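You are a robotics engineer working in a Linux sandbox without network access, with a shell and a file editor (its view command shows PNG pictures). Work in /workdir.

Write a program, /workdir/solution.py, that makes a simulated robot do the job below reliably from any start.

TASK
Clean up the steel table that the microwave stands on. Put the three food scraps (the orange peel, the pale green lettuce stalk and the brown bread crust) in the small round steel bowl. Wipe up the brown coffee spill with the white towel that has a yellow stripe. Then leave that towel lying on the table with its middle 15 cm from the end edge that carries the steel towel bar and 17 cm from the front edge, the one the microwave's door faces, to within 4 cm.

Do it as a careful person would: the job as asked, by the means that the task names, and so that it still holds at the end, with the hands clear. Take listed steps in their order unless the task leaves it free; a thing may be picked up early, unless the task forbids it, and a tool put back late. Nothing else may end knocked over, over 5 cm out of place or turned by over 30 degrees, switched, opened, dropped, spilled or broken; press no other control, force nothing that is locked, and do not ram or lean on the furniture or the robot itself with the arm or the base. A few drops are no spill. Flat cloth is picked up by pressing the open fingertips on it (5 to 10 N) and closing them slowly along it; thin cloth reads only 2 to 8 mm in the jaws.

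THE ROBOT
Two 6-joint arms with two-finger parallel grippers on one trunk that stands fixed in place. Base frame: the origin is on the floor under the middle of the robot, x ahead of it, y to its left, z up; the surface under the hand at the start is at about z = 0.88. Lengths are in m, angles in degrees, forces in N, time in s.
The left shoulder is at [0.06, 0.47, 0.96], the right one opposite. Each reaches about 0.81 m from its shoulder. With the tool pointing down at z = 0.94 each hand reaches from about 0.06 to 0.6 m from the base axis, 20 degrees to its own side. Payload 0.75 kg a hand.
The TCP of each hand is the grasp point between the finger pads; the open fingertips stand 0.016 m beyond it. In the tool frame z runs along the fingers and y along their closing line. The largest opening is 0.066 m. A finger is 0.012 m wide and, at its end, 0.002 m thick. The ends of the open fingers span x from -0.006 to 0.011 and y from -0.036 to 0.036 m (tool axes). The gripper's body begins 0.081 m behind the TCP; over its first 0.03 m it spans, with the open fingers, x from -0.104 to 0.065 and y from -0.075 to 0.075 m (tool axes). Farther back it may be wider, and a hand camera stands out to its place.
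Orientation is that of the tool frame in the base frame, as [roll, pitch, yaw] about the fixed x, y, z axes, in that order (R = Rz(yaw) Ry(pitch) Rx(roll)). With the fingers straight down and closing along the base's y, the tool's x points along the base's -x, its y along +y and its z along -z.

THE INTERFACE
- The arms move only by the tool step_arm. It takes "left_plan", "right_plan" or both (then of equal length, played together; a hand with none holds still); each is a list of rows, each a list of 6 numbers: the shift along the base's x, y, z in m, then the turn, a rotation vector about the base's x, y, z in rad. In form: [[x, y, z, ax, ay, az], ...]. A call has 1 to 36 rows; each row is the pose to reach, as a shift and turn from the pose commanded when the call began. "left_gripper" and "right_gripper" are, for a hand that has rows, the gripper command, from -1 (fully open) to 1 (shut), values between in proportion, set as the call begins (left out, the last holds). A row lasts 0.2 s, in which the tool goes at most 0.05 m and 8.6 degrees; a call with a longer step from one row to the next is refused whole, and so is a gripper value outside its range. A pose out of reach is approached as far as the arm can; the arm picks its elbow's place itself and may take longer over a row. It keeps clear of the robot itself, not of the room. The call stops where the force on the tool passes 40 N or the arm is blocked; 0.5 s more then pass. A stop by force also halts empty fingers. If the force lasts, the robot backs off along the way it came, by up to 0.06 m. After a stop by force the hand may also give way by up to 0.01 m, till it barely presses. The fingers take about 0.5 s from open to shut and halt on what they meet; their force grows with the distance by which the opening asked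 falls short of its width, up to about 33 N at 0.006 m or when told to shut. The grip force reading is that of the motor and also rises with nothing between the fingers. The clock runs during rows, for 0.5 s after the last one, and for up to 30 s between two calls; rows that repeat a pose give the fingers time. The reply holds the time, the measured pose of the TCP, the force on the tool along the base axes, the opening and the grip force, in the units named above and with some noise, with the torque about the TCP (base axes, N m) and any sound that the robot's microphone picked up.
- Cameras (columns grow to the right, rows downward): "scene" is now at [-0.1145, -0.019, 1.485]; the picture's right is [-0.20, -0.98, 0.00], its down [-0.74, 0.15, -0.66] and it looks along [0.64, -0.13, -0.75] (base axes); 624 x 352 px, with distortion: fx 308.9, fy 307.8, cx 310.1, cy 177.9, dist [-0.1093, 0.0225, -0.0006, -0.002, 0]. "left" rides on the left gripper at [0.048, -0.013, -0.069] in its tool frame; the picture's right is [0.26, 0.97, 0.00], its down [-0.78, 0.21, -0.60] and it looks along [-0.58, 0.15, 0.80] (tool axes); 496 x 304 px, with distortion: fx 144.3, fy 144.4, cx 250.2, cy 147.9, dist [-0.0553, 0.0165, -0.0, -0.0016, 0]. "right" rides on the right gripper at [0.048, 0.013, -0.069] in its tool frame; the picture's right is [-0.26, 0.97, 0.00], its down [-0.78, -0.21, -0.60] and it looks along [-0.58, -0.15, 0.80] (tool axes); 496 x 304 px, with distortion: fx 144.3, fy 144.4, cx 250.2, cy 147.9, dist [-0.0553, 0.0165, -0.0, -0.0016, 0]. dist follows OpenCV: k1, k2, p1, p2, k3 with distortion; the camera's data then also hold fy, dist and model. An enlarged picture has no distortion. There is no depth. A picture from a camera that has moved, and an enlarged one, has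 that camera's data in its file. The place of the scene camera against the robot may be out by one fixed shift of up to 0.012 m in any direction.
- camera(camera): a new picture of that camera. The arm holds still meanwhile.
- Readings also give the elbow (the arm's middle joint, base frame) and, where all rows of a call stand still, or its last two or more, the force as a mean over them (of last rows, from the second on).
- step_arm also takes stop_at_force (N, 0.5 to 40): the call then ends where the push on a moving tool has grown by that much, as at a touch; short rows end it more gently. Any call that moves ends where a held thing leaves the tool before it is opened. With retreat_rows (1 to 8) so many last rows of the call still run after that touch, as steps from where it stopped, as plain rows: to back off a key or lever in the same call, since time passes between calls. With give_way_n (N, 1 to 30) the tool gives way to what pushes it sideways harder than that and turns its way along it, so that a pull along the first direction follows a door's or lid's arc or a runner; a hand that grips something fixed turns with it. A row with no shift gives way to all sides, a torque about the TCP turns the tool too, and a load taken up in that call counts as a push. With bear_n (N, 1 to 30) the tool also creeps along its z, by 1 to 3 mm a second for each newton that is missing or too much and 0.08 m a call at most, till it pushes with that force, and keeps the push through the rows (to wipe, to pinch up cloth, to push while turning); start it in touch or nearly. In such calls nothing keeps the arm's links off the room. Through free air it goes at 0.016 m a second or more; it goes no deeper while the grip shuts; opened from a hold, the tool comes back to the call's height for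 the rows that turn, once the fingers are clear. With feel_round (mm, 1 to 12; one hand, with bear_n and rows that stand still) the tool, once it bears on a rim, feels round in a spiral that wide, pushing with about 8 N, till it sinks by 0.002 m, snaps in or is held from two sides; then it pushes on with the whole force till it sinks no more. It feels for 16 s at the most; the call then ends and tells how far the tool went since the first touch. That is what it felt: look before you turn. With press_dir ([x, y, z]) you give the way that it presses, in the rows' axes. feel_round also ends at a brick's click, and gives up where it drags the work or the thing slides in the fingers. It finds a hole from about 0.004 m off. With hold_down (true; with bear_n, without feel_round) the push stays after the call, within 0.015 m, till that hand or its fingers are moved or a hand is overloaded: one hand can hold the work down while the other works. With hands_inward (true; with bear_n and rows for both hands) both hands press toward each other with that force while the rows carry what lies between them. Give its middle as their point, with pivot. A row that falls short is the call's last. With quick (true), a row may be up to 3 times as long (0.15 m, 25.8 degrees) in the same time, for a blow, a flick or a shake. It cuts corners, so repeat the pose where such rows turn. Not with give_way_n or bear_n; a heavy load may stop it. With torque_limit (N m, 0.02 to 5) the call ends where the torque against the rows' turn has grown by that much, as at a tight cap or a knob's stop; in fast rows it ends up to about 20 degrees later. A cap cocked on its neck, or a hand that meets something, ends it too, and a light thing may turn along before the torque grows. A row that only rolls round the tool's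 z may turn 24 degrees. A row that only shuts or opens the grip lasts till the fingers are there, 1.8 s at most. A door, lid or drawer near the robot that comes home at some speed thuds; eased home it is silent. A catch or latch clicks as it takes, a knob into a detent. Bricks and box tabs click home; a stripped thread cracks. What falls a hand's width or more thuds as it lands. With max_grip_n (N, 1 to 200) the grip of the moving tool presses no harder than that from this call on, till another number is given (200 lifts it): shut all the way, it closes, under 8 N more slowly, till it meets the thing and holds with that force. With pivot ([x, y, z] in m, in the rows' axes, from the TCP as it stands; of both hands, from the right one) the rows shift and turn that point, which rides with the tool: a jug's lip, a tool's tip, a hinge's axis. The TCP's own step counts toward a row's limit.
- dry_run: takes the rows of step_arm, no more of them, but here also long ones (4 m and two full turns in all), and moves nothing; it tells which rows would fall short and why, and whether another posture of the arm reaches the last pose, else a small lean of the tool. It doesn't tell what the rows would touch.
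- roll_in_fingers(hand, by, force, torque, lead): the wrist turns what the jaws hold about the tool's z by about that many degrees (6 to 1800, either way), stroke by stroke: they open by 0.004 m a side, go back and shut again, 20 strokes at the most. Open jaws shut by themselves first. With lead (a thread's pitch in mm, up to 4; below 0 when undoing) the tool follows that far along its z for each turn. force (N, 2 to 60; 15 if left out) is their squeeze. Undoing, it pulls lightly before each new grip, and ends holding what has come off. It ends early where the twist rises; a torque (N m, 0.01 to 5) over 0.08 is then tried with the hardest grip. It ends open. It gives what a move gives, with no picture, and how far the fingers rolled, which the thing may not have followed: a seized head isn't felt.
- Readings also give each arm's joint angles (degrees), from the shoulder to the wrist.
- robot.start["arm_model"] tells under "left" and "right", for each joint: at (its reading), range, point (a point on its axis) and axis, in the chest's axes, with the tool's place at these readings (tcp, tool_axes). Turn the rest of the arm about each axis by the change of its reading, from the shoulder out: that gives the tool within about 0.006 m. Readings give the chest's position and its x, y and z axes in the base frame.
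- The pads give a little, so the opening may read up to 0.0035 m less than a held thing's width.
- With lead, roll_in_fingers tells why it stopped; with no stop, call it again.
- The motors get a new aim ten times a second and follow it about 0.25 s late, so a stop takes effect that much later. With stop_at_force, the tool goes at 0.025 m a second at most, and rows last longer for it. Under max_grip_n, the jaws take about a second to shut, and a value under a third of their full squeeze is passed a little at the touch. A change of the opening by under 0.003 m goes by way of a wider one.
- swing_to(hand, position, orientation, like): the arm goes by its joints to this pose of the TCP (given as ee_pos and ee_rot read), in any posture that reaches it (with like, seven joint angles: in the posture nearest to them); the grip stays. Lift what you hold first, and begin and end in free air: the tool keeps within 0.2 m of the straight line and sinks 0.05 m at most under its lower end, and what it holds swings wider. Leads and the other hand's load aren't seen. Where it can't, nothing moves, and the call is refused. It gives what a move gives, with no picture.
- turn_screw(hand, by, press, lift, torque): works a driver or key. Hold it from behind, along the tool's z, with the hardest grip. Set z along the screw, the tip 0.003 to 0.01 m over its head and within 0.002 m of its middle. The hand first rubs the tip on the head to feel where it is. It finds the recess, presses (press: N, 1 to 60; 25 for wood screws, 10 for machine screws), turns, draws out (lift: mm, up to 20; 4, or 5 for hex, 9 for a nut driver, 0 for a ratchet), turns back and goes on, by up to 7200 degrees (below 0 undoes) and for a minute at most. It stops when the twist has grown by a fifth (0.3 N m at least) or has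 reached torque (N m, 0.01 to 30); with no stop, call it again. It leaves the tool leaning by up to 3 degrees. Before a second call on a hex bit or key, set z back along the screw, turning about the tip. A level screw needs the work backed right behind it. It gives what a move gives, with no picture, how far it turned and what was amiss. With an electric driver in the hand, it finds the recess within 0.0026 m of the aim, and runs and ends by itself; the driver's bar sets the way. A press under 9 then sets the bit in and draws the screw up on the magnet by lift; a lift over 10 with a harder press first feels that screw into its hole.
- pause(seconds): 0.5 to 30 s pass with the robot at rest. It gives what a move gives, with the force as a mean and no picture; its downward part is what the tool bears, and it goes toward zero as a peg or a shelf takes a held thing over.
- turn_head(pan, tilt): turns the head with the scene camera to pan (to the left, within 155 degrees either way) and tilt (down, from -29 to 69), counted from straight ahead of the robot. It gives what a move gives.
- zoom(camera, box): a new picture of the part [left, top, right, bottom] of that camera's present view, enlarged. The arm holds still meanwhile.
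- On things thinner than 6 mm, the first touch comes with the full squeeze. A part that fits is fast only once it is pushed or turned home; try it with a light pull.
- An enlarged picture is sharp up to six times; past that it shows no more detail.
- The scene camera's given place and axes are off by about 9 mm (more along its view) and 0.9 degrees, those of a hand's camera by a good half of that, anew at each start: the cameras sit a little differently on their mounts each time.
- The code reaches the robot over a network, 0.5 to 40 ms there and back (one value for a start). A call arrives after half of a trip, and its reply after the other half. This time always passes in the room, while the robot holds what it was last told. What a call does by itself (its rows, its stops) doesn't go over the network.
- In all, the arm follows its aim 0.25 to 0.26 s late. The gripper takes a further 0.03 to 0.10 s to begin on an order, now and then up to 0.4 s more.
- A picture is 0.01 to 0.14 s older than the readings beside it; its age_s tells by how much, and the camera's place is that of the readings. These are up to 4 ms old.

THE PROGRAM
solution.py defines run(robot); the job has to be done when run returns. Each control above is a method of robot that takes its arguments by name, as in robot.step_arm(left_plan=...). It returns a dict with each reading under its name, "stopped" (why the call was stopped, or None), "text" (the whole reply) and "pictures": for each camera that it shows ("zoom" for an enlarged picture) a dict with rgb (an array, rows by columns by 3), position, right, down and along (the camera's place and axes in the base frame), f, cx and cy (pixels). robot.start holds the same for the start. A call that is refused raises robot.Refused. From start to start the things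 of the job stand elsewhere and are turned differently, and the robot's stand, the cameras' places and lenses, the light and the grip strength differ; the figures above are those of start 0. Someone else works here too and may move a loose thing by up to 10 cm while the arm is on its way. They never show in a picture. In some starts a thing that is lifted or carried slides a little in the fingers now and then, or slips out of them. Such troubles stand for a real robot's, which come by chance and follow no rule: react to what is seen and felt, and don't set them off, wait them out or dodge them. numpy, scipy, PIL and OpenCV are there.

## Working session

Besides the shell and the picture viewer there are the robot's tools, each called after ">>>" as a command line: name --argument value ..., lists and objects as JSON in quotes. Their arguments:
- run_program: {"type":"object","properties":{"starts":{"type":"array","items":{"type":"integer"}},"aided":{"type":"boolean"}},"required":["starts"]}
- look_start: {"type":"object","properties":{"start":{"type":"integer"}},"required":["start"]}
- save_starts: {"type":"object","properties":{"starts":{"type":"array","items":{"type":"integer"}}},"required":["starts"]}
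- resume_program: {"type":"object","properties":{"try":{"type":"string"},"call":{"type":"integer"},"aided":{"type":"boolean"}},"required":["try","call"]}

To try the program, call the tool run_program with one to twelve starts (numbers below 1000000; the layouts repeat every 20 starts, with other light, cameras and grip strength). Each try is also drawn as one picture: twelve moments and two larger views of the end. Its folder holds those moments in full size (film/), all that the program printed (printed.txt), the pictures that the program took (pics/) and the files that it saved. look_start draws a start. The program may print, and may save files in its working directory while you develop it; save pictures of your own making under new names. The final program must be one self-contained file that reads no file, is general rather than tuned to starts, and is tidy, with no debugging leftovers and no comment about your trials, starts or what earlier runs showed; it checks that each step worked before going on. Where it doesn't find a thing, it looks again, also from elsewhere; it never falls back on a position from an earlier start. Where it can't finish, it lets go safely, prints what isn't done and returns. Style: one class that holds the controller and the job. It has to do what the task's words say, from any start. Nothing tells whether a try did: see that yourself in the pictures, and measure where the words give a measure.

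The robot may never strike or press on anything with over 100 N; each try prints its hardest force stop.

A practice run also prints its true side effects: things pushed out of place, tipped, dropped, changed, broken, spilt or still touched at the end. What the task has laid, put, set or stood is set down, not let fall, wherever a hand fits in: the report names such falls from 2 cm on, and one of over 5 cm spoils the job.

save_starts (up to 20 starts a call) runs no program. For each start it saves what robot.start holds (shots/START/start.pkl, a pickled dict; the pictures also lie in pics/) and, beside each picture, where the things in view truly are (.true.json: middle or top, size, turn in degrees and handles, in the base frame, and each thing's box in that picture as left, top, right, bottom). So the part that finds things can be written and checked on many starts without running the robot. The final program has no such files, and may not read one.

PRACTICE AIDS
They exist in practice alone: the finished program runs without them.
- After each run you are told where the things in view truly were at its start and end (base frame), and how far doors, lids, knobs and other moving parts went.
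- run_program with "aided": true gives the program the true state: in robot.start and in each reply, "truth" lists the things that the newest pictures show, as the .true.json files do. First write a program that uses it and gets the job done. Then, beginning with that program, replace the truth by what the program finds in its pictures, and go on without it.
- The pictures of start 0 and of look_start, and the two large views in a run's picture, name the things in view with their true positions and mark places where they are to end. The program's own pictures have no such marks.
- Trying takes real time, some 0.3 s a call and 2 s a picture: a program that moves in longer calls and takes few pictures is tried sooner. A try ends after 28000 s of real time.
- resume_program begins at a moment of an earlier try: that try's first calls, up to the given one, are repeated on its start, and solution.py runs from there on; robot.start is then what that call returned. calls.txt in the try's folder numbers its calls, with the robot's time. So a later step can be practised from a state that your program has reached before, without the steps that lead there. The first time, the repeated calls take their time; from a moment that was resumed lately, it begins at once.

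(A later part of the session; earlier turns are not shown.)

```bash
cd /workdir && cat dev/p2_plan.py dev/p3_motion.py
```

```text
    # ------------------------------------------------------------------ the arm among the things

    def tool_axes(self, poses):
        """The tool's x, y and z axes as rows."""
        ahead, lean = self.unit(poses[..., 3]), np.radians(poses[..., 4:])
        return np.stack([np.concatenate([-ahead * np.cos(lean), -np.sin(lean)], axis=-1),
                         self.at_height(self.unit(poses[..., 3] + 90), 0.0),
                         np.concatenate([ahead * np.sin(lean), -np.cos(lean)], axis=-1)], axis=-2)

    def azimuth(self, hand, places):
        return self.bearing(places[..., :2] - self.shoulder[hand][:2])

    def unwound(self, hand, poses):
        """The poses with their headings within half a turn of the arm's own direction."""
        poses, azimuth = np.array(poses, float), self.azimuth(hand, poses)
        poses[..., 3] = azimuth + self.wrap(poses[..., 3] - azimuth)
        return poses

    def posture(self, hand, poses):
        """The wrist's place from the shoulder, and the slopes of upper arm and forearm in rad."""
        wrist = poses[..., :3] - WRIST_TO_TCP * self.tool_axes(poses)[..., 2, :] - self.shoulder[hand]
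        span = np.linalg.norm(wrist, axis=-1)
        slope = np.arcsin(wrist[..., 2] / span)
        upper, fore = (np.arccos(np.clip((near ** 2 + span ** 2 - far ** 2) / (2 * near * span), -1, 1))
                       for near, far in ((UPPER_ARM, FOREARM), (FOREARM, UPPER_ARM)))
        return wrist, slope + upper, slope - fore

    def spare_reach(self, hand, poses):
        """How much farther the arm could stretch; below zero where a joint would pass its range."""
        wrist, upper, fore = self.posture(hand, poses)
        forearm = self.at_height(self.unit(self.bearing(wrist)) * np.cos(fore)[..., None], np.sin(fore))
        pitch = np.degrees(np.arccos(np.clip(np.sum(forearm * self.tool_axes(poses)[..., 2, :], axis=-1), -1, 1)))
        twist = self.wrap(poses[..., 3] - self.bearing(wrist))
        within = ((np.degrees(upper) > 10) & (pitch > 15) & (pitch < 121) & (abs(twist) < 125)
                  & (np.hypot(wrist[..., 0], wrist[..., 1]) > 0.17))
        return np.where(within, UPPER_ARM + FOREARM - 0.004 - np.linalg.norm(wrist, axis=-1), -1.0)

    def balls(self, poses, shape):
        """Middles and radii of balls that ride with the tool."""
        return poses[..., None, :3] + shape[:, :3] @ self.tool_axes(poses), shape[:, 3]

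    @staticmethod
    def finger_shape(opening):
        finger = FINGER + [0, opening / 2, 0, 0]
        return np.vstack([finger, finger * [1, -1, 1, 1]])

    @staticmethod
    def body_shape(hand):
        body = BODY.copy()
        body[CAMERA_BALL, 1] = -0.015 if hand == "left" else 0.015
        return body

    @staticmethod
    def box_gap(points, radii, low, high):
        beyond = np.maximum(low - points, points - high)
        gap = np.linalg.norm(np.maximum(beyond, 0), axis=-1) + np.minimum(beyond.max(axis=-1), 0)
        return (gap - radii).min(axis=-1)

    def slab_gap(self, points, radii, thing, height):
        """The gap to a flat rectangular thing on the table."""
        local = (points[..., :2] - thing["xy"]) @ self.unit(thing["turn"] + np.array([0, 90])).T
        half = thing["size"] / 2
        return self.box_gap(self.at_height(local, points[..., 2]), radii,
                            np.r_[-half, 0], np.r_[half, TABLE_Z + height])

    def bowl_gap(self, points, radii):
        """The gap to the bowl's wall, which curves up from a flat bottom."""
        curve = BOWL_HEIGHT - 0.003
        out = np.maximum(np.linalg.norm(points[..., :2] - self.bowl["xy"], axis=-1) - (BOWL_RADIUS - curve), 0)
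        over = points[..., 2] - TABLE_Z - BOWL_HEIGHT
        return (np.where(over < 0, abs(np.hypot(out, over) - curve), np.hypot(out - curve, over)) - radii).min(axis=-1)

    def furniture_gap(self, points, radii):
        """The gap to the microwave and to whatever stands beyond the table's far end."""
        local = self.at_height(self.to_table(points), points[..., 2])
        beyond = np.array([[[TABLE_SIZE[0] + 0.05, 0.1, 0], [2, 1, 1.12]]])
        boxes = np.vstack([MICROWAVE + np.r_[self.microwave, 0], beyond])
        return np.min([self.box_gap(local, radii, *box) for box in boxes], axis=0)

    def gaps(self, hand, poses, opening, target=None):
        """The hand's gaps to the furniture, the table top, the bowl and the low things but the target."""
        body = self.body_shape(hand)
        points, radii = self.balls(poses, np.vstack([body, self.finger_shape(opening)]))
        low = [self.slab_gap(points, radii, scrap, SCRAP_HEIGHT) for scrap in self.scraps if scrap is not target]
        if self.towel is not None and self.towel is not target:
            low.append(self.slab_gap(points, radii, self.towel, 0.008))
        free = np.ones(poses.shape[:-1])
        return {"furniture": self.furniture_gap(points, radii),
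                "table": (points[..., :len(body), 2] - body[:, 3]).min(axis=-1) - TABLE_Z,
                "bowl": free if self.bowl is None else self.bowl_gap(points, radii),
                "low": np.min(low + [free], axis=0)}

    @staticmethod
    def shortfall(value, wanted, scale):
        return (np.maximum(wanted - value, 0) / scale) ** 2

    def risk(self, hand, poses, opening, target=None, bowl_room=0.02):
        """A cost that grows as room and reach run out, and is infinite where they have."""
        gaps, spare = self.gaps(hand, poses, opening, target), self.spare_reach(hand, poses)
        cost = (self.shortfall(gaps["furniture"], 0.03, 0.007) + self.shortfall(gaps["table"], 0.02, 0.008)
                + self.shortfall(gaps["bowl"], bowl_room, 0.005) + self.shortfall(gaps["low"], 0.01, 0.004)
                + self.shortfall(spare, self.wanted_reach, 0.011))
        possible = (spare > 0.008) & (gaps["furniture"] > 0) & (gaps["table"] > 0.002) & (gaps["bowl"] > 0)
        return np.where(possible, cost, np.inf)

    # ------------------------------------------------------------------ planning

    @staticmethod
    def combinations(*choices):
        return [values.ravel() for values in np.meshgrid(*choices, indexing="ij")]

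    def touching(self, xy, heading, lean):
        """Poses with the fingertips on the table on both sides of xy."""
        sin, cos = np.sin(np.radians(lean)), np.cos(np.radians(lean))
        return np.column_stack([xy - 0.011 * sin[:, None] * self.unit(heading),
                                TABLE_Z + 0.016 * cos + 0.011 * sin, heading, lean])

    def backed_off(self, poses, rise):
        """The poses raised, and drawn back as far as the fingers lean."""
        poses = poses + rise * UP
        poses[..., :2] -= rise * np.sin(np.radians(poses[..., 4:])) * self.unit(poses[..., 3])
        return poses

    def change(self, poses, earlier):
        """A cost for giving up an earlier plan."""
        if earlier is None:
            return 0.0
        return (self.wrap(poses[:, 3] - earlier[3]) / 15) ** 2 + ((poses[:, 4] - earlier[4]) / 10) ** 2

    def plan_grasp(self, hand, scrap, earlier=None):
        """The best (cost, pose, opening) to take a scrap."""
        side, skew, lean, short = self.combinations([0, 90, 180, 270], np.arange(-35, 36, 5),
                                                    np.arange(0, 49, 4), [-0.008, 0, 0.005, 0.01, 0.015])
        heading = scrap["turn"] + side + skew
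        length = np.where(side % 180 == 0, *scrap["size"])
        poses = self.touching(scrap["xy"] - short[:, None] * self.unit(scrap["turn"] + side), heading, lean)
        cost = ((skew / 14) ** 2 + (lean / 35) ** 2 + (short / length * 6) ** 2 + self.change(poses, earlier)
                + (self.wrap(heading - self.azimuth(hand, poses)) / 90) ** 2)
        for failed_hand, pose in self.failed_grasps:
            if failed_hand == hand and np.linalg.norm(pose[:2] - scrap["xy"]) < 0.04:
                cost += 3 * np.exp(-(self.wrap(heading - pose[3]) / 20) ** 2)
        usable = (self.spare_reach(hand, poses) > 0) & (short < 0.3 * length)
        poses, cost = poses[usable], cost[usable]
        best = (np.inf, None, None)
        for opening in (FULL_OPENING, 0.058, 0.05, 0.043) if len(poses) else ():
            slack = self.slab_gap(*self.balls(poses, self.finger_shape(opening)), scrap, SCRAP_HEIGHT)
            stages = np.array([poses, poses + 0.025 * UP, self.backed_off(poses + 0.025 * UP, 0.04)])
            total = (cost + self.shortfall(slack, 0.014, 0.003) + np.where(slack > 0.004, 0, np.inf)
                     + self.risk(hand, stages, opening, scrap).max(axis=0))
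            if total.min() < best[0]:
                best = (total.min(), self.unwound(hand, poses[total.argmin()]), opening)
        return best

    def load_shape(self, scrap, pose):
        """Balls in tool axes for a scrap gripped at this pose: its middle, then its corners."""
        corners = np.array([[0, 0], [1, 1], [1, -1], [-1, 1], [-1, -1]]) * (scrap["size"] - SCRAP_HEIGHT) / 2
        points = self.at_height(scrap["xy"] + corners @ self.unit(scrap["turn"] + np.array([0, 90])),
                                TABLE_Z + SCRAP_HEIGHT / 2)
        return np.column_stack([(points - pose[:3]) @ self.tool_axes(pose).T, np.full(5, SCRAP_HEIGHT / 2)])

    def plan_drop(self, hand, load, earlier=None):
        """The best (cost, pose) to let go of a load low in the bowl, beside what lies there."""
        bowl = self.bowl["xy"]
        outward = self.unit(self.azimuth(hand, bowl) + np.array([0, 90]))
        twist, lean, far, aside = self.combinations(np.arange(-60, 61, 15), [0, 10, 20, 28, 35, 40, 45, 50, 55, 60, 65],
                                                    np.arange(-0.03, 0.011, 0.01), [-0.02, -0.01, 0, 0.01, 0.02])
        poses = np.column_stack([np.zeros((len(lean), 3)), self.azimuth(hand, bowl) + twist, lean])
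        poses[:, :2] = bowl + np.column_stack([far, aside]) @ outward - self.balls(poses, load)[0][:, 0, :2]
        heights = np.arange(CARRY_Z, TABLE_Z + 0.02, -0.006)
        poses = poses + heights[:, None, None] * UP
        wanted = (0.02, -0.02, 0)[min(self.delivered, 2)]
        cost = (((far + 0.004) / 0.016) ** 2 + ((aside - wanted) / 0.014) ** 2 + (twist / 60) ** 2 + (lean / 40) ** 2
                + self.change(poses[0], earlier))
        usable = self.spare_reach(hand, poses[0]) > 0
        if not usable.any():
            return np.inf, None
        poses, cost = poses[:, usable], cost[usable]
        points, radii = self.balls(poses, load)
        risk = self.risk(hand, poses, 2 * abs(load[:, 1]).max() + SCRAP_HEIGHT + 0.01, bowl_room=0.011)
        risk[self.bowl_gap(points, radii) < 0.002] = np.inf
        fall = points[..., 0, 2] - SCRAP_HEIGHT / 2 - TABLE_Z - 0.004
        total = cost + np.maximum.accumulate(risk) + np.where(fall < 0.045, (fall / 0.007) ** 2, np.inf)
        return total.min(), self.unwound(hand, poses[np.unravel_index(total.argmin(), total.shape)])

    def plan_relay(self, giver, taker, target=None):
        """The best (cost, pose) to set a scrap down on the table where the other hand can take it."""
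        spots = self.to_base(self.grid(np.arange(0.06, 0.8, 0.025), np.arange(0.055, 0.3, 0.025)).reshape(-1, 2))
        headings, leans = np.arange(0, 360, 15), np.arange(0, 49, 8)
        index, heading, lean = self.combinations(np.arange(len(spots)), headings, leans)
        poses = self.touching(spots[index], heading, lean)
        costs = {}
        for hand in (giver, taker):
            cost = np.full(len(poses), np.inf)
            usable = self.spare_reach(hand, poses) > 0
            cost[usable] = self.risk(hand, poses[usable], FULL_OPENING, target, 0.03) + (lean[usable] / 35) ** 2
            costs[hand] = cost.reshape(len(spots), len(headings), len(leans))
        taking = costs[taker].min(axis=2, keepdims=True)
        total = costs[giver] + np.minimum(taking, np.roll(taking, len(headings) // 2, axis=1))
        room = self.shortfall(self.to_table(spots)[:, 1], 0.1, 0.04)
        for thing, height in [(scrap, SCRAP_HEIGHT) for scrap in self.scraps] + [(self.towel, 0.008)]:
            if thing is not None and thing is not target:
                gap = self.slab_gap(self.at_height(spots, TABLE_Z)[:, None], 0.035, thing, height)
                room += self.shortfall(gap, 0.02, 0.005)
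        total += room[:, None, None]
        return total.min(), self.unwound(giver, poses[total.argmin()])

    def plan_pinch(self, path):
        """The hand and the pose that can pinch the towel's middle and slide it along a path of (u, v)."""
        ahead = self.bearing(self.axes[1])
        ahead += self.wrap(self.towel["turn"] - ahead, 90)
        places, options = np.vstack([self.towel["xy"], self.to_base(path)]), []
        for hand, turn, lean in itertools.product(HANDS, (0, 90, -90), range(0, 33, 4)):
            poses = self.touching(places, *np.outer([ahead + turn, lean], np.ones(len(places)))) + TOWEL_HEIGHT * UP
            cost = self.risk(hand, poses, FULL_OPENING, self.towel).max() + (lean / 16) ** 2 + abs(turn) / 15
            options.append((cost, hand, self.unwound(hand, poses[0])))
        cost, hand, pose = min(options, key=lambda option: option[0])
        if np.isinf(cost):
            raise Trouble("no hand can slide the towel there")
        return hand, pose

    def plan_look(self, hand, spot):
        """A pose from which the hand's camera looks down on a spot, if there is one."""
        back, lean = self.combinations([0.04, 0.1, 0.16], [0, 15, 30])
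        heading = np.full(len(lean), self.azimuth(hand, spot))
        poses = np.column_stack([self.at_height(spot - back[:, None] * self.unit(heading), SEARCH_Z), heading, lean])
        cost = self.risk(hand, poses, FULL_OPENING) + back / 0.05 + lean / 20
        return poses[cost.argmin()] if cost.min() < 8 else None

    def plan_route(self, hand, start, goal, target=None):
        """Waypoints to the goal: straight, or round a corner where that leaves more room."""
        share, back, rise, lean = self.combinations([0.5, 0.1, 0.9], [0, 0.03, 0.07, 0.13], [0, 0.03, 0.08], [0, 1, 2])
        corners = start + share[:, None] * (goal - start) + rise[:, None] * UP
        corners[:, :2] -= back[:, None] * self.axes[1]
        corners[:, 4] = np.choose(lean, [corners[:, 4], start[4], goal[4]])
        steps = np.linspace(0, 1, 16)[:, None, None]
        ways = np.concatenate([start + steps * (corners - start), corners + steps * (goal - corners)])
        gaps, spare = self.gaps(hand, ways, self.opening[hand], target), self.spare_reach(hand, ways)
        wanted = {"furniture": 0.04, "table": 0.02, "bowl": 0.02, "low": 0.02}
        cost = back / 0.05 + rise / 0.03 + 0.2 * (lean > 0) + 0.1 * (share != 0.5)
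        cost += sum(self.shortfall(gaps[name], wanted[name], 0.004).mean(axis=0) for name in wanted)
        cost += self.shortfall(np.maximum(spare, -0.01), 0.035, 0.005).mean(axis=0)
        for name in ("furniture", "bowl"):
            cost[gaps[name].min(axis=0) < np.minimum(0.004, gaps[name][[0, -1]].min(axis=0) - 0.004)] = np.inf
        if self.load[hand] is not None:
            cost += 20 * (~self.on_table(ways, 0.04)).mean(axis=0)
        if np.isinf(cost.min()):
            raise Trouble("there is no free way for the hand")
        return [corners[cost.argmin()], goal]

    # ------------------------------------------------------------------ moving

    def reading(self, hand, name):
        return np.array(self.readings[f"{hand}_{name}"])

    def rotation(self, hand):
        return Rotation.from_euler("xyz", self.reading(hand, "ee_rot"), degrees=True)

    def pose(self, hand):
        _, across, fingers = self.rotation(hand).as_matrix().T
        heading = self.bearing(across) - 90
        lean = np.degrees(np.arctan2(fingers[:2] @ self.unit(heading), -fingers[2]))
        return self.unwound(hand, np.r_[self.reading(hand, "ee_pos"), heading, lean])

    def play(self, hand, rows, **options):
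        """Run rows in as many calls as it takes, and tell why they were stopped, if they were."""
        places, turns = rows[:, :3], Rotation.from_rotvec(rows[:, 3:])
        place, turn = np.zeros(3), Rotation.identity()
        for first in range(0, len(rows), 36):
            part = slice(first, first + 36)
            plan = np.column_stack([places[part] - place, (turns[part] * turn.inv()).as_rotvec()])
            try:
                self.readings = self.robot.step_arm(**{f"{hand}_plan": plan.tolist()}, **options)
            except self.robot.Refused as refusal:
                raise Trouble(f"a move was refused ({refusal})") from refusal
            if self.readings["stopped"] or "bear_n" in options:
                self.lead[hand], self.trend[hand] = np.zeros(2), np.zeros(2)
            if self.readings["stopped"]:
                return self.readings["stopped"]
            place, turn = places[part][-1], turns[part][-1]
        return None

    @staticmethod
    def in_steps(corners, stride):
        """Points along a line of corners, at most a stride and 6 degrees apart."""
        points = [corners[0]]
        for start, end in zip(corners, corners[1:]):
            count = max(np.linalg.norm((end - start)[:3]) / stride, np.linalg.norm((end - start)[3:]) / 6, 1)
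            points.extend(np.linspace(start, end, int(np.ceil(count)) + 1)[1:])
        return np.array(points)

    def leads(self, hand, poses):
        """Shifts and turns by which the aim runs ahead of the poses, for sag and friction in shoulder and elbow."""
        wrist, upper, fore = self.posture(hand, poses)
        from_shoulder = poses[:, :3] - self.shoulder[hand]
        elbow = UPPER_ARM * self.at_height(self.unit(self.bearing(wrist)) * np.cos(upper)[:, None], np.sin(upper))
        axis = self.at_height(self.unit(self.bearing(wrist) - 90), 0.0)
        angles = [self.lead[hand]]
        for move, place in zip(np.degrees(np.diff([upper, fore - upper])).T, from_shoulder[1:]):
            self.trend[hand] = np.clip(self.trend[hand] + move / 0.7, -1, 1)
            reach = np.linalg.norm(place[:2])
            wanted = SAG * (reach - SAG_FROM) + FRICTION_LAG * reach * self.trend[hand]
            limit = 0.6 if len(angles) > 1 else 2.2
            angles.append(angles[-1] + np.clip(wanted - angles[-1], -limit, limit))
        self.lead[hand] = angles[-1]
        at_shoulder, at_elbow = np.radians(angles).T[..., None]
        leads = np.hstack([np.cross(axis, at_shoulder * from_shoulder + at_elbow * (from_shoulder - elbow)),
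                           axis * (at_shoulder + at_elbow)])
        return np.vstack([leads[1], leads[1:]]) - leads[0]

    def follow(self, hand, waypoints, stride=0.035, led=True, **options):
        self.parked[hand] = False
        poses = self.in_steps([self.pose(hand), *waypoints], stride)
        leads = self.leads(hand, poses) * led
        frames = Rotation.from_matrix(self.tool_axes(poses).transpose(0, 2, 1))
        turns = Rotation.from_rotvec(leads[:, 3:]) * frames * self.rotation(hand).inv()
        rows = np.hstack([poses[:, :3] - poses[0, :3] + leads[:, :3], turns.as_rotvec()])
        stopped = self.play(hand, rows if led else rows[1:], **options)
        if stopped:
            if self.spare_reach(hand, self.pose(hand)) < self.wanted_reach:
                self.wanted_reach += 0.015
            raise Trouble(f"the {hand} hand was stopped ({stopped})")

    def shift(self, hand, by, led=True):
        """Move without turning."""
        self.follow(hand, [self.pose(hand) + np.r_[by, 0, 0]], 0.015, led)

    def settle(self, hand, goal, tolerance):
        """Make up for what the soft joints fall short by; the height matters least."""
        for _ in range(4):
            error = goal[:3] - self.reading(hand, "ee_pos")
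            if np.linalg.norm(error * [1, 1, 0.5]) < tolerance:
                return
            self.shift(hand, error * min(0.85, 0.03 / np.linalg.norm(error)))
        if np.linalg.norm(goal[:3] - self.reading(hand, "ee_pos")) > 0.02:
            raise Trouble(f"the {hand} hand does not get to its place")

    def rest_pose(self, hand, azimuth):
        """Drawn in close to the shoulder and high, where the arm can swing freely."""
        return np.r_[self.shoulder[hand][:2] + PARK_RADIUS * self.unit(azimuth), PARK_Z, azimuth, 0]

    def swing(self, hand, start, end):
        return [self.rest_pose(hand, azimuth) for azimuth in np.linspace(start, end, int(abs(end - start) / 17) + 2)]

    def travel(self, hand, goal, target=None, tolerance=0.008):
        """Go to a pose over the table by a free way."""
        start, way = self.pose(hand), []
        if self.parked[hand]:
            way = self.swing(hand, self.azimuth(hand, start), self.azimuth(hand, goal))
            start = way[-1]
        self.follow(hand, way + self.plan_route(hand, start, goal, target), 0.035 if self.load[hand] is None else 0.025)
        self.settle(hand, goal, tolerance)

    def park(self, hand):
        """Draw the arm in and swing it outward, out of the scene camera's view."""
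        if self.parked[hand]:
            return
        here = self.pose(hand)
        way = self.swing(hand, self.azimuth(hand, here), 70 if hand == "left" else -70)
        if self.microwave is not None and here[2] < PARK_Z - 0.08:
            way = self.plan_route(hand, here, way[0]) + way[1:]
        self.follow(hand, way)
        self.parked[hand] = True

    def set_opening(self, hand, opening, rows=2, **options):
        self.opening[hand] = opening = float(np.clip(opening, 0, FULL_OPENING))
        options[f"{hand}_gripper"] = 1 - 2 * opening / FULL_OPENING
        return self.play(hand, np.zeros((rows, 6)), **options)

    def sink(self, hand, pose):
        """Go down to a pose in steps so short that the soft joints keep a touch gentle; tell the height left."""
        moving, lost = False, 0.0
        for _ in range(16):
            error = pose[:3] - self.reading(hand, "ee_pos")
            if -error[2] < 0.004 or lost > (0.005 if moving else 0.022):
                break
            step = np.clip(-error[2] * 0.4, 0.004, 0.011)
            steering = -error[2] > 0.021 and np.linalg.norm(error[:2]) > 0.0015
            self.shift(hand, np.r_[np.clip(error[:2], -0.003, 0.003) * steering, -step], led=False)
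            progress = pose[2] - error[2] - self.pose(hand)[2]
            moving |= progress > 0.6 * step
            lost = 0.0 if progress > (0.2 if steering else 0.6) * step else lost + step - progress
        self.shift(hand, [0, 0, min(lost, 0.008) + 0.002], led=False)
        return self.pose(hand)[2] - pose[2]

    def rise(self, hand, height):
        """Go straight up by about this much."""
        goal = self.pose(hand)[2] + height
        for _ in range(3):
            short = goal - self.pose(hand)[2]
            if short < 0.006:
                return
            self.shift(hand, [0, 0, short + 0.003])
```

```bash
cd /workdir && cat dev/p4_look.py dev/p5_scraps.py
```

```text
    # ------------------------------------------------------------------ looking

    def picture(self, camera, box=None):
        """A picture or an enlargement; the head camera's place is matched to the hands'."""
        if box is None:
            pic = self.robot.camera(camera=camera)["pictures"][camera]
        else:
            pic = self.robot.zoom(camera=camera, box=box)["pictures"]["zoom"]
        return dict(pic, position=pic["position"] + np.r_[self.scene_shift, 0] * (camera == "scene"))

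    def enlargement(self, camera, view, places):
        """An enlargement, exposed for itself, of the part of a camera's view that shows these places."""
        corners = self.project(view, self.at_height(places, TABLE_Z))
        size = np.array(view["rgb"].shape[1::-1])
        low = np.clip(corners.min(axis=0), 0, size - 40)
        high = np.clip(corners.max(axis=0), low + 30, size)
        return self.picture(camera, [int(value) for value in (*low, *high)])

    def zoom(self, us, vs):
        return self.enlargement("scene", self.view, self.to_base(self.grid(us, vs).reshape(-1, 2)))

    def turn_head(self, pan, tilt):
        self.readings = self.robot.turn_head(pan=float(np.clip(pan, -150, 150)), tilt=float(np.clip(tilt, 0, 68)))
        self.view = self.picture("scene")

    def face_table(self):
        toward = self.at_height(self.to_base([0.35, 0.27]), TABLE_Z) - self.view["position"]
        self.turn_head(self.bearing(toward), np.degrees(np.arctan2(-toward[2], np.linalg.norm(toward[:2]))))

    def locate_table(self):
        pan, tilt = self.readings["head pan, tilt"]
        for turn, dip in [(0, tilt)] + list(itertools.product((0, 35, -35, 80, -80), (38, 25))):
            self.turn_head(pan + turn, dip)
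            if not self.find_table(self.view):
                continue
            self.face_table()
            if self.find_table(self.view):
                close = self.zoom((-0.08, 0.84), (-0.03, 0.45))
                self.refine_table(close)
                self.microwave = self.find_microwave(self.view, close)
                if self.microwave is not None:
                    return
        raise Trouble("the table with the microwave was not found")

    def realign(self, correction):
        """Shift all that the head has seen, so that it agrees with a hand's camera."""
        self.scene_shift = self.scene_shift + correction
        self.corner = self.corner + correction
        self.view = dict(self.view, position=self.view["position"] + np.r_[correction, 0])
        for thing in (self.bowl, self.towel, *self.scraps):
            if thing is not None:
                thing["xy"] = thing["xy"] + correction
        self.aligned = True

    def loose_scraps(self, pic, hidden=False):
        """Scraps that the picture shows outside the bowl, leaving out the towel's stripe."""
        if self.bowl is not None:
            hidden = hidden | self.bowl_mask(pic, self.bowl["xy"])
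        scraps = self.find_scraps(pic, hidden)
        if self.towel is None:
            return scraps
        stripe = {"xy": self.towel["xy"] - STRIPE_TO_MIDDLE * self.towel["inward"], "turn": self.towel["turn"],
                  "size": np.array([TOWEL_SIZE[0], 0.016])}
        return [scrap for scrap in scraps
                if self.slab_gap(self.at_height([scrap["xy"]], TABLE_Z), 0, stripe, 0.01) > 0.008]

    def notice(self, pics):
        """Add the things that these pictures show, the closest view first, to those that are known."""
        for pic in pics:
            self.towel = self.towel or self.find_towel(pic)
            if self.spill is None:
                self.spill = self.find_spill(pic)
        if self.bowl is None:
            place, score = self.find_bowl(pics[-1], self.to_base([0.42, 0.25]), 0.48)
            self.bowl = {"xy": place} if score > 0.4 else None
        sightings = [scrap for pic in pics for scrap in self.loose_scraps(pic)]
        for scrap in sorted(sightings, key=lambda scrap: not scrap["whole"]):
            if all(np.linalg.norm(scrap["xy"] - other["xy"]) > 0.028 for other in self.scraps):
                self.scraps.append(scrap)

    def survey(self, enough):
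        """With the arms out of the way, find the things anew; where that is not enough, look from elsewhere."""
        for hand in HANDS:
            self.park(hand)
        self.bowl, self.towel, self.scraps = None, None, []
        self.notice([self.zoom((-0.02, 0.44), (-0.02, 0.4)), self.zoom((0.34, 0.8), (-0.02, 0.36)),
                     self.zoom((-0.08, 0.84), (-0.03, 0.45))])
        if not enough():
            self.notice([self.picture("scene")])
        for hand in HANDS:
            for spot in self.to_base([[0.15, 0.3], [0.15, 0.1], [0.3, 0.15], [0.45, 0.17], [0.6, 0.17], [0.75, 0.17]]):
                pose = None if enough() else self.plan_look(hand, spot)
                if pose is not None:
                    self.travel(hand, pose, tolerance=0.015)
                    self.notice([self.picture(hand)])
            self.park(hand)
        return enough()

    def check_scrap(self, hand, scrap):
        """Look at a scrap from close by; if it is not where the head saw it, it has been moved."""
        allowed = 0.02 if self.aligned else 0.05
        view = self.picture(hand)
        close = self.enlargement(hand, view, scrap["xy"] + (allowed + 0.025) * self.unit(np.arange(0, 360, 30)))
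        seen = [other for pic in (close, view) for other in self.loose_scraps(pic)
                if np.linalg.norm(other["xy"] - scrap["xy"]) < allowed]
        if not seen:
            self.aligned = False
            raise Trouble("a scrap is no longer where it was")
        nearest = min(seen, key=lambda other: np.linalg.norm(other["xy"] - scrap["xy"]) + 0.02 * (not other["whole"])
                      + 0.03 * abs(np.log(other["size"].prod() / scrap["size"].prod())))
        self.realign(nearest["xy"] - scrap["xy"])
        if nearest["whole"] and nearest["size"].prod() > 0.7 * scrap["size"].prod():
            square = scrap["size"][0] < 1.25 * scrap["size"][1]
            scrap["turn"] += self.wrap(nearest["turn"] - scrap["turn"], 90 if square else 180)

    def check_bowl(self):
        """Look past the hand whether the bowl still stands where it stood, and tell if so."""
        u, v = self.to_table(self.bowl["xy"])
        place, score = self.find_bowl(self.zoom((u - 0.19, u + 0.19), (v - 0.15, v + 0.22)), self.bowl["xy"], 0.12)
        if score < 0.25:
            raise Trouble("the bowl is no longer where it was")
        if np.linalg.norm(place - self.bowl["xy"]) < 0.008:
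            return True
        self.bowl["xy"] = place
        return False

    def check_towel(self, hand):
        """Look at the towel from close by; if it is not where the head saw it, it has been moved."""
        seen = self.find_towel(self.picture(hand))
        if seen is None or np.linalg.norm(seen["xy"] - self.towel["xy"]) > (0.03 if self.aligned else 0.06):
            self.aligned = False
            raise Trouble("the towel is no longer where it was")
        if not self.aligned:
            self.realign(seen["xy"] - self.towel["xy"])

    def tints(self):
        """A grid of (u, v) around the spill, how brown the table looks there, and where it lies bare."""
        low, high = self.spill.min(axis=0) - 0.07, self.spill.max(axis=0) + [0.07, 0.12]
        cells = self.grid(*[np.arange(first, last, 0.003) for first, last in zip(low, high)])
        pic, places = self.zoom(*zip(low, high)), self.to_base(cells)
        red, _, blue = cv2.split(self.smoothed(pic, 2) + 10)
        tint, bare = self.sample(pic, np.log(red / blue), places, TABLE_Z)
        points = self.at_height(places, TABLE_Z)[..., None, :]
        bare &= self.on_table(places, 0.015) & (self.furniture_gap(points, 0) > 0.04)
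        for thing in (self.towel, *self.scraps):
            bare &= self.slab_gap(points, 0, thing, SCRAP_HEIGHT) > 0.018
        return cells, tint, bare

    def clean_tints(self):
        """How the table around the spill would look if it were clean."""
        cells, tint, bare = self.tints()
        spill = cv2.fillConvexPoly(np.zeros(tint.shape, np.uint8), np.int32((self.spill - cells[0, 0]) / 0.003), 1)
        bare &= cv2.dilate(spill, np.ones((9, 9))) == 0
        total, weight = (cv2.GaussianBlur(np.float32(values), (0, 0), 8) for values in (tint * bare, bare))
        return np.where(bare, tint, total / (weight + 1e-9))

    def find_stain(self, clean):
        """The (u, v) of all that looks browner than the clean table, if it is more than a few drops."""
        cells, tint, bare = self.tints()
        excess = tint - clean
        stains = self.blobs(self.opened(bare & (excess - np.percentile(excess[bare], 35) > 0.06)), 25)
        return cells[np.any(stains, axis=0)] if stains else None

    # ------------------------------------------------------------------ the scraps

    def choose_scrap(self):
        """The scrap that is safest to take next, the hand for it, and whether that hand can get it into the bowl."""
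        options = []
        for scrap, (hand, other) in itertools.product(self.scraps, (HANDS, HANDS[::-1])):
            cost, pose, _ = self.plan_grasp(hand, scrap)
            if np.isinf(cost):
                continue
            load = self.load_shape(scrap, pose)
            if not self.aligned:
                cost += self.shortfall(self.gaps(hand, pose, FULL_OPENING)["furniture"], 0.1, 0.02)
            direct = self.plan_drop(hand, load)[0]
            options.append((cost + direct, scrap, hand, True))
            if direct > 12:
                detour = 10 + self.plan_drop(other, load)[0] + self.plan_relay(hand, other, scrap)[0]
                options.append((cost + detour, scrap, hand, False))
        cost, *choice = min(options, key=lambda option: option[0], default=(np.inf,))
        if np.isinf(cost):
            raise Trouble("no hand can get a scrap to the bowl")
        return choice

    def holds(self, hand):
        return self.reading(hand, "grip_width") > 0.008

    def pick_up(self, hand, scrap):
        """Line up on a scrap by the hand's camera, feel for the table, grip lightly and lift."""
        _, pose, opening = self.plan_grasp(hand, scrap)
        self.set_opening(hand, FULL_OPENING)
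        for _ in range(3):
            earlier = pose
            self.travel(hand, self.backed_off(pose + 0.025 * UP, 0.04 if self.aligned else 0.06), scrap)
            self.check_scrap(hand, scrap)
            _, pose, opening = self.plan_grasp(hand, scrap, earlier)
            if pose is None:
                raise Trouble("the scrap is out of reach")
            if np.linalg.norm(pose[:2] - earlier[:2]) < 0.02 and np.abs(pose[3:] - earlier[3:]).max() < 15:
                break
        self.failed_grasps.append((hand, pose))
        if opening != self.opening[hand]:
            self.set_opening(hand, opening)
        self.follow(hand, [pose + 0.037 * UP], 0.012)
        self.settle(hand, pose + 0.037 * UP, 0.007)
        before = scrap["xy"]
        self.check_scrap(hand, scrap)
        pose[:2] += scrap["xy"] - before
        self.settle(hand, pose + 0.037 * UP, 0.006)
        if self.sink(hand, pose) > 0.009:
            raise Trouble("the fingers touched something above the table")
        self.set_opening(hand, 0, rows=7, max_grip_n=5)
        if not self.holds(hand):
            raise Trouble("the fingers closed on nothing")
        self.opening[hand] = float(self.reading(hand, "grip_width"))
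        self.load[hand] = {"shape": self.load_shape(scrap, pose), "from": pose}
        self.scraps = [other for other in self.scraps if other is not scrap]
        self.rise(hand, 0.022)
        self.follow(hand, [self.backed_off(pose + 0.025 * UP, 0.04)], 0.015)
        self.check_hold(hand)
        self.failed_grasps.pop()

    def check_hold(self, hand):
        if not self.holds(hand):
            raise Trouble("the scrap slipped out of the fingers")

    def let_go(self, hand, room):
        self.set_opening(hand, self.reading(hand, "grip_width") + room, rows=3)
        self.load[hand] = None

    def set_down(self, hand, pose):
        """Lay the scrap in the hand on the table."""
        self.travel(hand, self.backed_off(pose + 0.025 * UP, 0.04))
        self.follow(hand, [pose + 0.032 * UP], 0.015)
        self.check_hold(hand)
        self.sink(hand, pose)
        self.let_go(hand, 0.02)
        self.rise(hand, 0.025)
        self.follow(hand, [self.backed_off(pose + 0.025 * UP, 0.04)], 0.02)

    def put_in_bowl(self, hand):
        """Carry the scrap in the hand over the bowl and lay it on the bottom."""
        pose = None
        for _ in range(3):
            cost, pose = self.plan_drop(hand, self.load[hand]["shape"], pose)
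            if np.isinf(cost):
                raise Trouble("the bowl is out of reach")
            above = np.r_[pose[:2], CARRY_Z, pose[3:]]
            self.travel(hand, above + np.r_[-0.05 * self.unit(pose[3]), 0.005, 0, 0], tolerance=0.01)
            self.check_hold(hand)
            if self.check_bowl():
                break
        else:
            raise Trouble("the bowl does not stand still")
        self.follow(hand, [above], 0.015)
        self.settle(hand, above, 0.007)
        self.check_hold(hand)
        self.sink(hand, pose)
        self.check_hold(hand)
        if self.pose(hand)[2] > TABLE_Z + BOWL_HEIGHT + 0.006:
            raise Trouble("the scrap touched something above the bowl")
        self.let_go(hand, 0.012)
        self.delivered += 1
        self.rise(hand, CARRY_Z + 0.015 - self.pose(hand)[2])

    def carry(self, hand, scrap, direct):
        """Take a scrap to the bowl, or to where the other hand can reach it."""
        self.pick_up(hand, scrap)
        if direct:
            self.put_in_bowl(hand)
        else:
            self.set_down(hand, self.plan_relay(hand, HANDS[hand == "left"])[1])

    def clear_scraps(self):
        for _ in range(16):
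            if not self.survey(lambda: self.bowl and (self.scraps or self.delivered >= SCRAP_COUNT)):
                raise Trouble("the bowl or a scrap was not found")
            if not self.scraps:
                return
            scrap, hand, direct = self.choose_scrap()
            self.attempt(self.carry, hand, scrap, direct)
        raise Trouble("a scrap is still on the table")
```

```bash
cd /workdir && cat dev/p6_towel.py dev/p7_job.py dev/debug_tail.py dev/log.sh dev/t3.py dev/x_pinch.py dev/util.py
```

```text
    # ------------------------------------------------------------------ the towel

    def pinch_towel(self, hand, pose):
        """Press the open fingertips on the towel's middle and close them slowly along it."""
        self.set_opening(hand, FULL_OPENING, max_grip_n=200)
        over_stripe = -0.045 * self.towel["inward"] - 0.04 * self.unit(pose[3])
        self.travel(hand, pose + np.r_[over_stripe, 0.09, 0, 0], self.towel, 0.012)
        before = self.towel["xy"]
        self.check_towel(hand)
        pose[:2] += self.towel["xy"] - before
        self.follow(hand, [pose + 0.03 * UP], 0.02)
        self.sink(hand, pose)
        for opening in (FULL_OPENING, 0.05, 0.033, 0.016, 0):
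            self.set_opening(hand, opening, rows=3, bear_n=7, press_dir=DOWN)
        self.set_opening(hand, 0, rows=2, bear_n=5, press_dir=DOWN)
        self.check_pinch(hand)

    def check_pinch(self, hand):
        if not 0.0015 < self.reading(hand, "grip_width") < 0.025:
            raise Trouble("the towel is not between the fingers")

    def release_towel(self, hand):
        """Opening the fingers where they rest spreads the fold out again."""
        self.set_opening(hand, FULL_OPENING, rows=5)
        self.rise(hand, TABLE_Z + 0.08 - self.pose(hand)[2])

    def slide_towel(self, hand, pose, path):
        """Pinch the towel, slide its middle along a path of (u, v) under light pressure, and let go."""
        self.pinch_towel(hand, pose)
        offset = self.pose(hand)[:2] - self.towel["xy"]
        square = pose[3] - self.wrap(pose[3] - self.bearing(self.axes[1]), 90)
        for places in np.array_split(self.to_base(path) + offset, max(len(path) // 2, 1)):
            height = self.pose(hand)[2]
            self.follow(hand, [np.r_[xy, height, square, pose[4]] for xy in places], 0.016, led=False,
                        bear_n=5, press_dir=DOWN)
            self.check_pinch(hand)
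        self.release_towel(hand)

    def wipe_path(self, stain):
        """Strokes to and fro over a stain, ending where the towel leaves the spill's place in view."""
        low, high = stain.min(axis=0), stain.max(axis=0)
        spread = max((high[0] - low[0]) / 2 - 0.02, 0.01)
        lanes = np.maximum((low[0] + high[0]) / 2 + spread * np.array([0, 1, -1, 0.5, -0.5, 1, -1, 0]), 0.09)
        near, far = max(low[1] - 0.045, 0.11), high[1] + 0.035
        aside = self.spill[:, 1].min() - 0.115
        if aside < 0.08:
            aside = self.spill[:, 1].max() + 0.115
        return np.array([[u, v] for u in lanes for v in (near, far)] + [[lanes[-1], near], [lanes[-1], aside]])

    def find_towel_again(self):
        if not self.survey(lambda: self.towel and self.spill is not None):
            raise Trouble("the towel or the spill was not found")

    def wipe_spill(self):
        self.find_towel_again()
        clean, stain = self.clean_tints(), self.spill
        for _ in range(5):
            path = self.wipe_path(stain)
            wiped = self.attempt(self.slide_towel, *self.plan_pinch(path), path)
            self.find_towel_again()
            if wiped:
                stain = self.find_stain(clean)
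            if stain is None:
                return
        raise Trouble("coffee is still on the table")

    def lay_towel(self):
        for tolerance in (0.012, 0.018, 0.022, 0.026, 0.03, 0.034):
            if not self.survey(lambda: self.towel):
                raise Trouble("the towel was not found")
            if np.linalg.norm(self.to_table(self.towel["xy"]) - TOWEL_GOAL) < tolerance:
                return
            self.attempt(self.slide_towel, *self.plan_pinch([TOWEL_GOAL]), [TOWEL_GOAL])
        raise Trouble("the towel is not in its place")

    # ------------------------------------------------------------------ the job

    def attempt(self, action, hand, *details):
        """Tell whether an action of a hand worked; if not, leave that hand empty and off the table."""
        try:
            action(hand, *details)
        except Trouble as trouble:
            print(f"Looking again, because {trouble}.")
            self.free_hand(hand)
            return False
        return True

    def free_hand(self, hand):
        """Put back the scrap that the hand still holds, open it and lift it off the table."""
        if self.load[hand] is not None and self.holds(hand):
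            self.rise(hand, CARRY_Z - self.pose(hand)[2] if self.pose(hand)[2] > TABLE_Z + 0.025 else 0.02)
            self.set_down(hand, self.load[hand]["from"])
        if self.load[hand] is None and self.opening[hand] == 0:
            self.set_opening(hand, FULL_OPENING, rows=5)
        self.load[hand] = None
        self.rise(hand, TABLE_Z + 0.045 - self.pose(hand)[2])

    def withdraw(self):
        for hand in HANDS:
            for step in (self.free_hand, self.park):
                try:
                    step(hand)
                except Trouble as trouble:
                    print(f"The {hand} hand is not clear, because {trouble}.")

    def run(self):
        steps = {"putting the scraps in the bowl": self.clear_scraps, "wiping up the spill": self.wipe_spill,
                 "laying the towel in its place": self.lay_towel}
        try:
            for hand in HANDS:
                self.park(hand)
            self.locate_table()
        except Trouble as trouble:
            print(f"Not done: {', '.join(steps)}, because {trouble}.")
            return
        for name, step in steps.items():
            try:
                step()
                print(f"Done: {name}.")
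            except Trouble as trouble:
                print(f"Not done: {name}, because {trouble}.")
            self.withdraw()


def run(robot):
    TableCleaner(robot).run()


import time as _time, traceback as _tb
_log=open('log.txt','w'); np.set_printoptions(precision=4,suppress=True,linewidth=250)
def LOG(*a): print(*a,file=_log,flush=True)
class _Proxy:
    def __init__(s,r): s._r=r; s.start=r.start; s.Refused=r.Refused; s.n=0
    def __getattr__(s,name):
        f=getattr(s._r,name)
        def g(**kw):
            s.n+=1; r=f(**kw)
            if name=='step_arm':
                h='left' if 'left_plan' in kw else 'right'; p=np.array(kw[h+'_plan'])
                extra=[l for l in r['text'].split('\n') if not l.startswith(('t:','stops so far','left_','right_','chest','head pan','left joints','right joints'))]
                LOG(f"  #{s.n} t{r['t']:.1f} {h[0]} n{len(p)} d{(p[-1,:3]*1e3).round(0)}",{k:(round(v,2) if isinstance(v,float) else v) for k,v in kw.items() if 'plan' not in k and k!='press_dir'} or '',r[h+'_ee_pos'],r[h+'_ee_rot'],'F',r[h+'_contact_force'],'w',r[h+'_grip_width'],r[h+'_grip_force'],'STOP '+str(r['stopped'])[:75] if r['stopped'] else '',' '.join(x for x in extra if not x.startswith('stopped'))[:160])
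            else: LOG(f"  #{s.n} {name} {kw}")
            if name in('camera','zoom'):
                import json as _j
                for k,p in r['pictures'].items():
                    cv2.imwrite(f'c{s.n:03d}_{k}.png',p['rgb'][...,::-1]); _j.dump({a:(b.tolist() if isinstance(b,np.ndarray) else b) for a,b in p.items() if a!='rgb'},open(f'c{s.n:03d}_{k}.json','w'))
            if name in('camera','zoom') and r.get('truth'):
                LOG('      truth',[(t['name'][:6],t['centre'],t.get('yaw')) for t in r['truth'] if 'micro' not in t['name']])
            return r
        return g
def _short(x):
    if isinstance(x,dict): return 'pic' if 'rgb' in x else {k:_short(v) for k,v in x.items() if k not in('shape','inward')}
    if isinstance(x,(list,tuple)): return [_short(v) for v in x]
    if isinstance(x,np.ndarray): return x.round(4).tolist() if x.size<8 else f'arr{x.shape}'
    if isinstance(x,(float,np.floating)): return round(float(x),4)
    if callable(x): return 'fn'
    if isinstance(x,np.bool_): return bool(x)
    return x
def _trace(name,after=None):
    f=getattr(TableCleaner,name,None)
    if f is None: return
    def g(self,*a,**k):
        try: r=f(self,*a,**k)
        except Trouble as e:
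            LOG(name,'TROUBLE',e); raise
        LOG(name,_short(a),'->',_short(r),_short(after(self)) if after else ''); return r
    setattr(TableCleaner,name,g)
_trace('locate_table',lambda s:(s.corner,s.axes[1],s.microwave)); _trace('survey',lambda s:(s.bowl,s.towel,s.scraps))
_trace('check_bowl',lambda s:s.bowl); _trace('check_scrap',lambda s:s.scene_shift)
for _n in 'choose_scrap pick_up put_in_bowl set_down free_hand travel pinch_towel find_stain check_towel find_towel release_towel plan_pinch plan_drop_ sink'.split(): _trace(_n)
_fb=TableCleaner.find_bowl
def _fb2(self,pic,near,span):
    r=_fb(self,pic,near,span); LOG('   find_bowl',_short(near),span,'->',_short(r)); return r
TableCleaner.find_bowl=_fb2
_lo=TableCleaner.sink
def _lo2(self,hand,pose):
    if self.load[hand] is not None and self.bowl and np.linalg.norm(pose[:2]-self.bowl['xy'])<0.06:
        LOG('ABOVE',hand,_short(self.pose(hand)),_short(self.bowl['xy'])); self.picture(hand)
    return _lo(self,hand,pose)
TableCleaner.sink=_lo2
def run(robot):
    t=_time.time(); p=_Proxy(robot); c=TableCleaner(p)
    try: c.run()
    except Exception: print(_tb.format_exc()[-900:])
    print('real',round(_time.time()-t),'sim',c.readings['t'],'calls',p.n)
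#!/bin/bash
# usage: log.sh run from to  (call numbers)
awk -v a=$2 -v b=$3 '/^  #/{n=substr($1,2)+0} n>=a&&n<=b' /workdir/runs/$1/log.txt | grep -v -E '^      truth|find_towel|#[0-9]+ (zoom|camera)' | sed -E "s/, 'size': \[[0-9., ]*\], 'whole': True, 'green': (True|False)//g; s/ -> None//; s/'xy': //g; s/'turn': //g" | cut -c1-${4:-210}
import sys; sys.path.insert(0,'dev')
from test_plan import *
for s in range(20):
    c,T=world(s); c.scraps=[]; c.spill=np.array([[0.08,0.23],[0.15,0.305]])
    path=c.wipe_path(c.spill); h,p=c.plan_pinch(path)
    spots=c.to_base([[0.15, 0.3], [0.15, 0.1], [0.3, 0.15], [0.45, 0.17], [0.6, 0.17], [0.75, 0.17]])
    print(s,h,p,[''.join('x' if c.plan_look(h,x) is not None else '.' for x in spots) for h in ('left','right')])
print(path)

def run(robot):
    t=_time.time(); p=_Proxy(robot); c=TableCleaner(p)
    for h in HANDS: c.park(h)
    c.locate_table(); c.survey(lambda: c.towel)
    hand,pose0=c.plan_pinch(c.wipe_path(c.spill)); out=[]
    c.set_opening(hand,FULL_OPENING,max_grip_n=200)
    c.travel(hand,pose0+np.r_[-0.045*c.towel['inward']-0.04*c.unit(pose0[3]),0.09,0,0],c.towel,0.012)
    b=c.towel['xy']; c.check_towel(hand); pose0[:2]+=c.towel['xy']-b
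    az=c.azimuth(hand,pose0)
    V=[('base',0,7,4,0),('fine',0,7,10,0),('roll+3',3,7,4,0),('roll-3',-3,7,4,0),('10N',0,10,4,0),('slow',0,7,0,0),('5N',0,5,4,0),('turn',0,7,4,90*np.sign(az-pose0[3]))]
    for name,roll,force,steps,turn in V:
        LOG('VARIANT',name)
        pose=pose0.copy(); pose[3]+=turn
        try:
            c.follow(hand,[pose+0.022*UP],0.02); c.sink(hand,pose+0.004*UP)
        except Trouble as e: print(name,e); continue
        if roll: c.play(hand,np.array([np.r_[0,0,0,np.radians(roll)*c.unit(pose[3]),0]]*2))
        ax=np.r_[c.unit(pose[3]),0]
        rl=lambda: round(float(np.degrees(np.arcsin(c.rotation(hand).as_matrix()[2,1]))),1)
        r0=rl(); m0=c.reading(hand,'ft_torque')@ax
        c.set_opening(hand,FULL_OPENING,rows=6,bear_n=force,press_dir=DOWN)
        r1=rl(); m1=c.reading(hand,'ft_torque')@ax; z1=c.pose(hand)[2]
        if steps:
            for o in np.linspace(FULL_OPENING,0,steps+1)[1:]: c.set_opening(hand,o,rows=3 if steps<5 else 1,bear_n=force,press_dir=DOWN)
        else:
            c.set_opening(hand,0,rows=8,bear_n=force,press_dir=DOWN,max_grip_n=7); c.set_opening(hand,0,rows=2,bear_n=force,press_dir=DOWN,max_grip_n=200)
        c.picture(hand)
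        print(f"{name} roll {r0}>{r1}>{rl()} M {m0:.2f}>{m1:.2f} z {z1:.4f} w {c.reading(hand,'grip_width')} g {c.reading(hand,'grip_force')}")
        c.set_opening(hand,FULL_OPENING,rows=4); c.rise(hand,0.022)
    print('real',round(_time.time()-t),'sim',c.readings['t'])
import json,numpy as np,cv2,pickle,glob,os
from PIL import Image
def load(path):
    d=json.load(open(path.replace('.png','.json')))
    pic={k:(np.array(v) if isinstance(v,list) else v) for k,v in d.items()}
    pic['rgb']=np.array(Image.open(path).convert('RGB'))
    return pic
def cleaner(parts=None):
    src=''.join(open(p).read() for p in sorted(glob.glob('/workdir/dev/p[0-9]_*.py')))
    ns={}; exec(compile(src,'joined','exec'),ns); return ns
def tile(ims,cols,out):
    h=max(i.shape[0] for i in ims); w=max(i.shape[1] for i in ims)
    rows=(len(ims)+cols-1)//cols
    big=np.zeros((rows*h,cols*w,3),np.uint8)
    for k,i in enumerate(ims): big[k//cols*h:k//cols*h+i.shape[0],k%cols*w:k%cols*w+i.shape[1]]=i
    Image.fromarray(big).save(out)
def rep(c,T,scraps):
    out=[]
    for x in scraps:
        n=min(['orange peel','lettuce stalk','bread crust'],key=lambda n:np.linalg.norm(x['xy']-T[n]['centre'][:2]))
        e=(x['xy']-T[n]['centre'][:2])*1e3
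        out.append(f"{n[:3] if np.linalg.norm(e)<45 else 'FALSE'} e({e[0]:.0f},{e[1]:.0f}) a{c.wrap(x['turn']-T[n]['yaw'],90):.0f} s{x['size'][0]*1e3:.0f}x{x['size'][1]*1e3:.0f} h{x.get('hue',0):.2f} p{x.get('pallor',0):.2f} f{x.get('filled',0):.2f}{'' if x['whole'] else ' cut'}")
    return ' | '.join(out)
```

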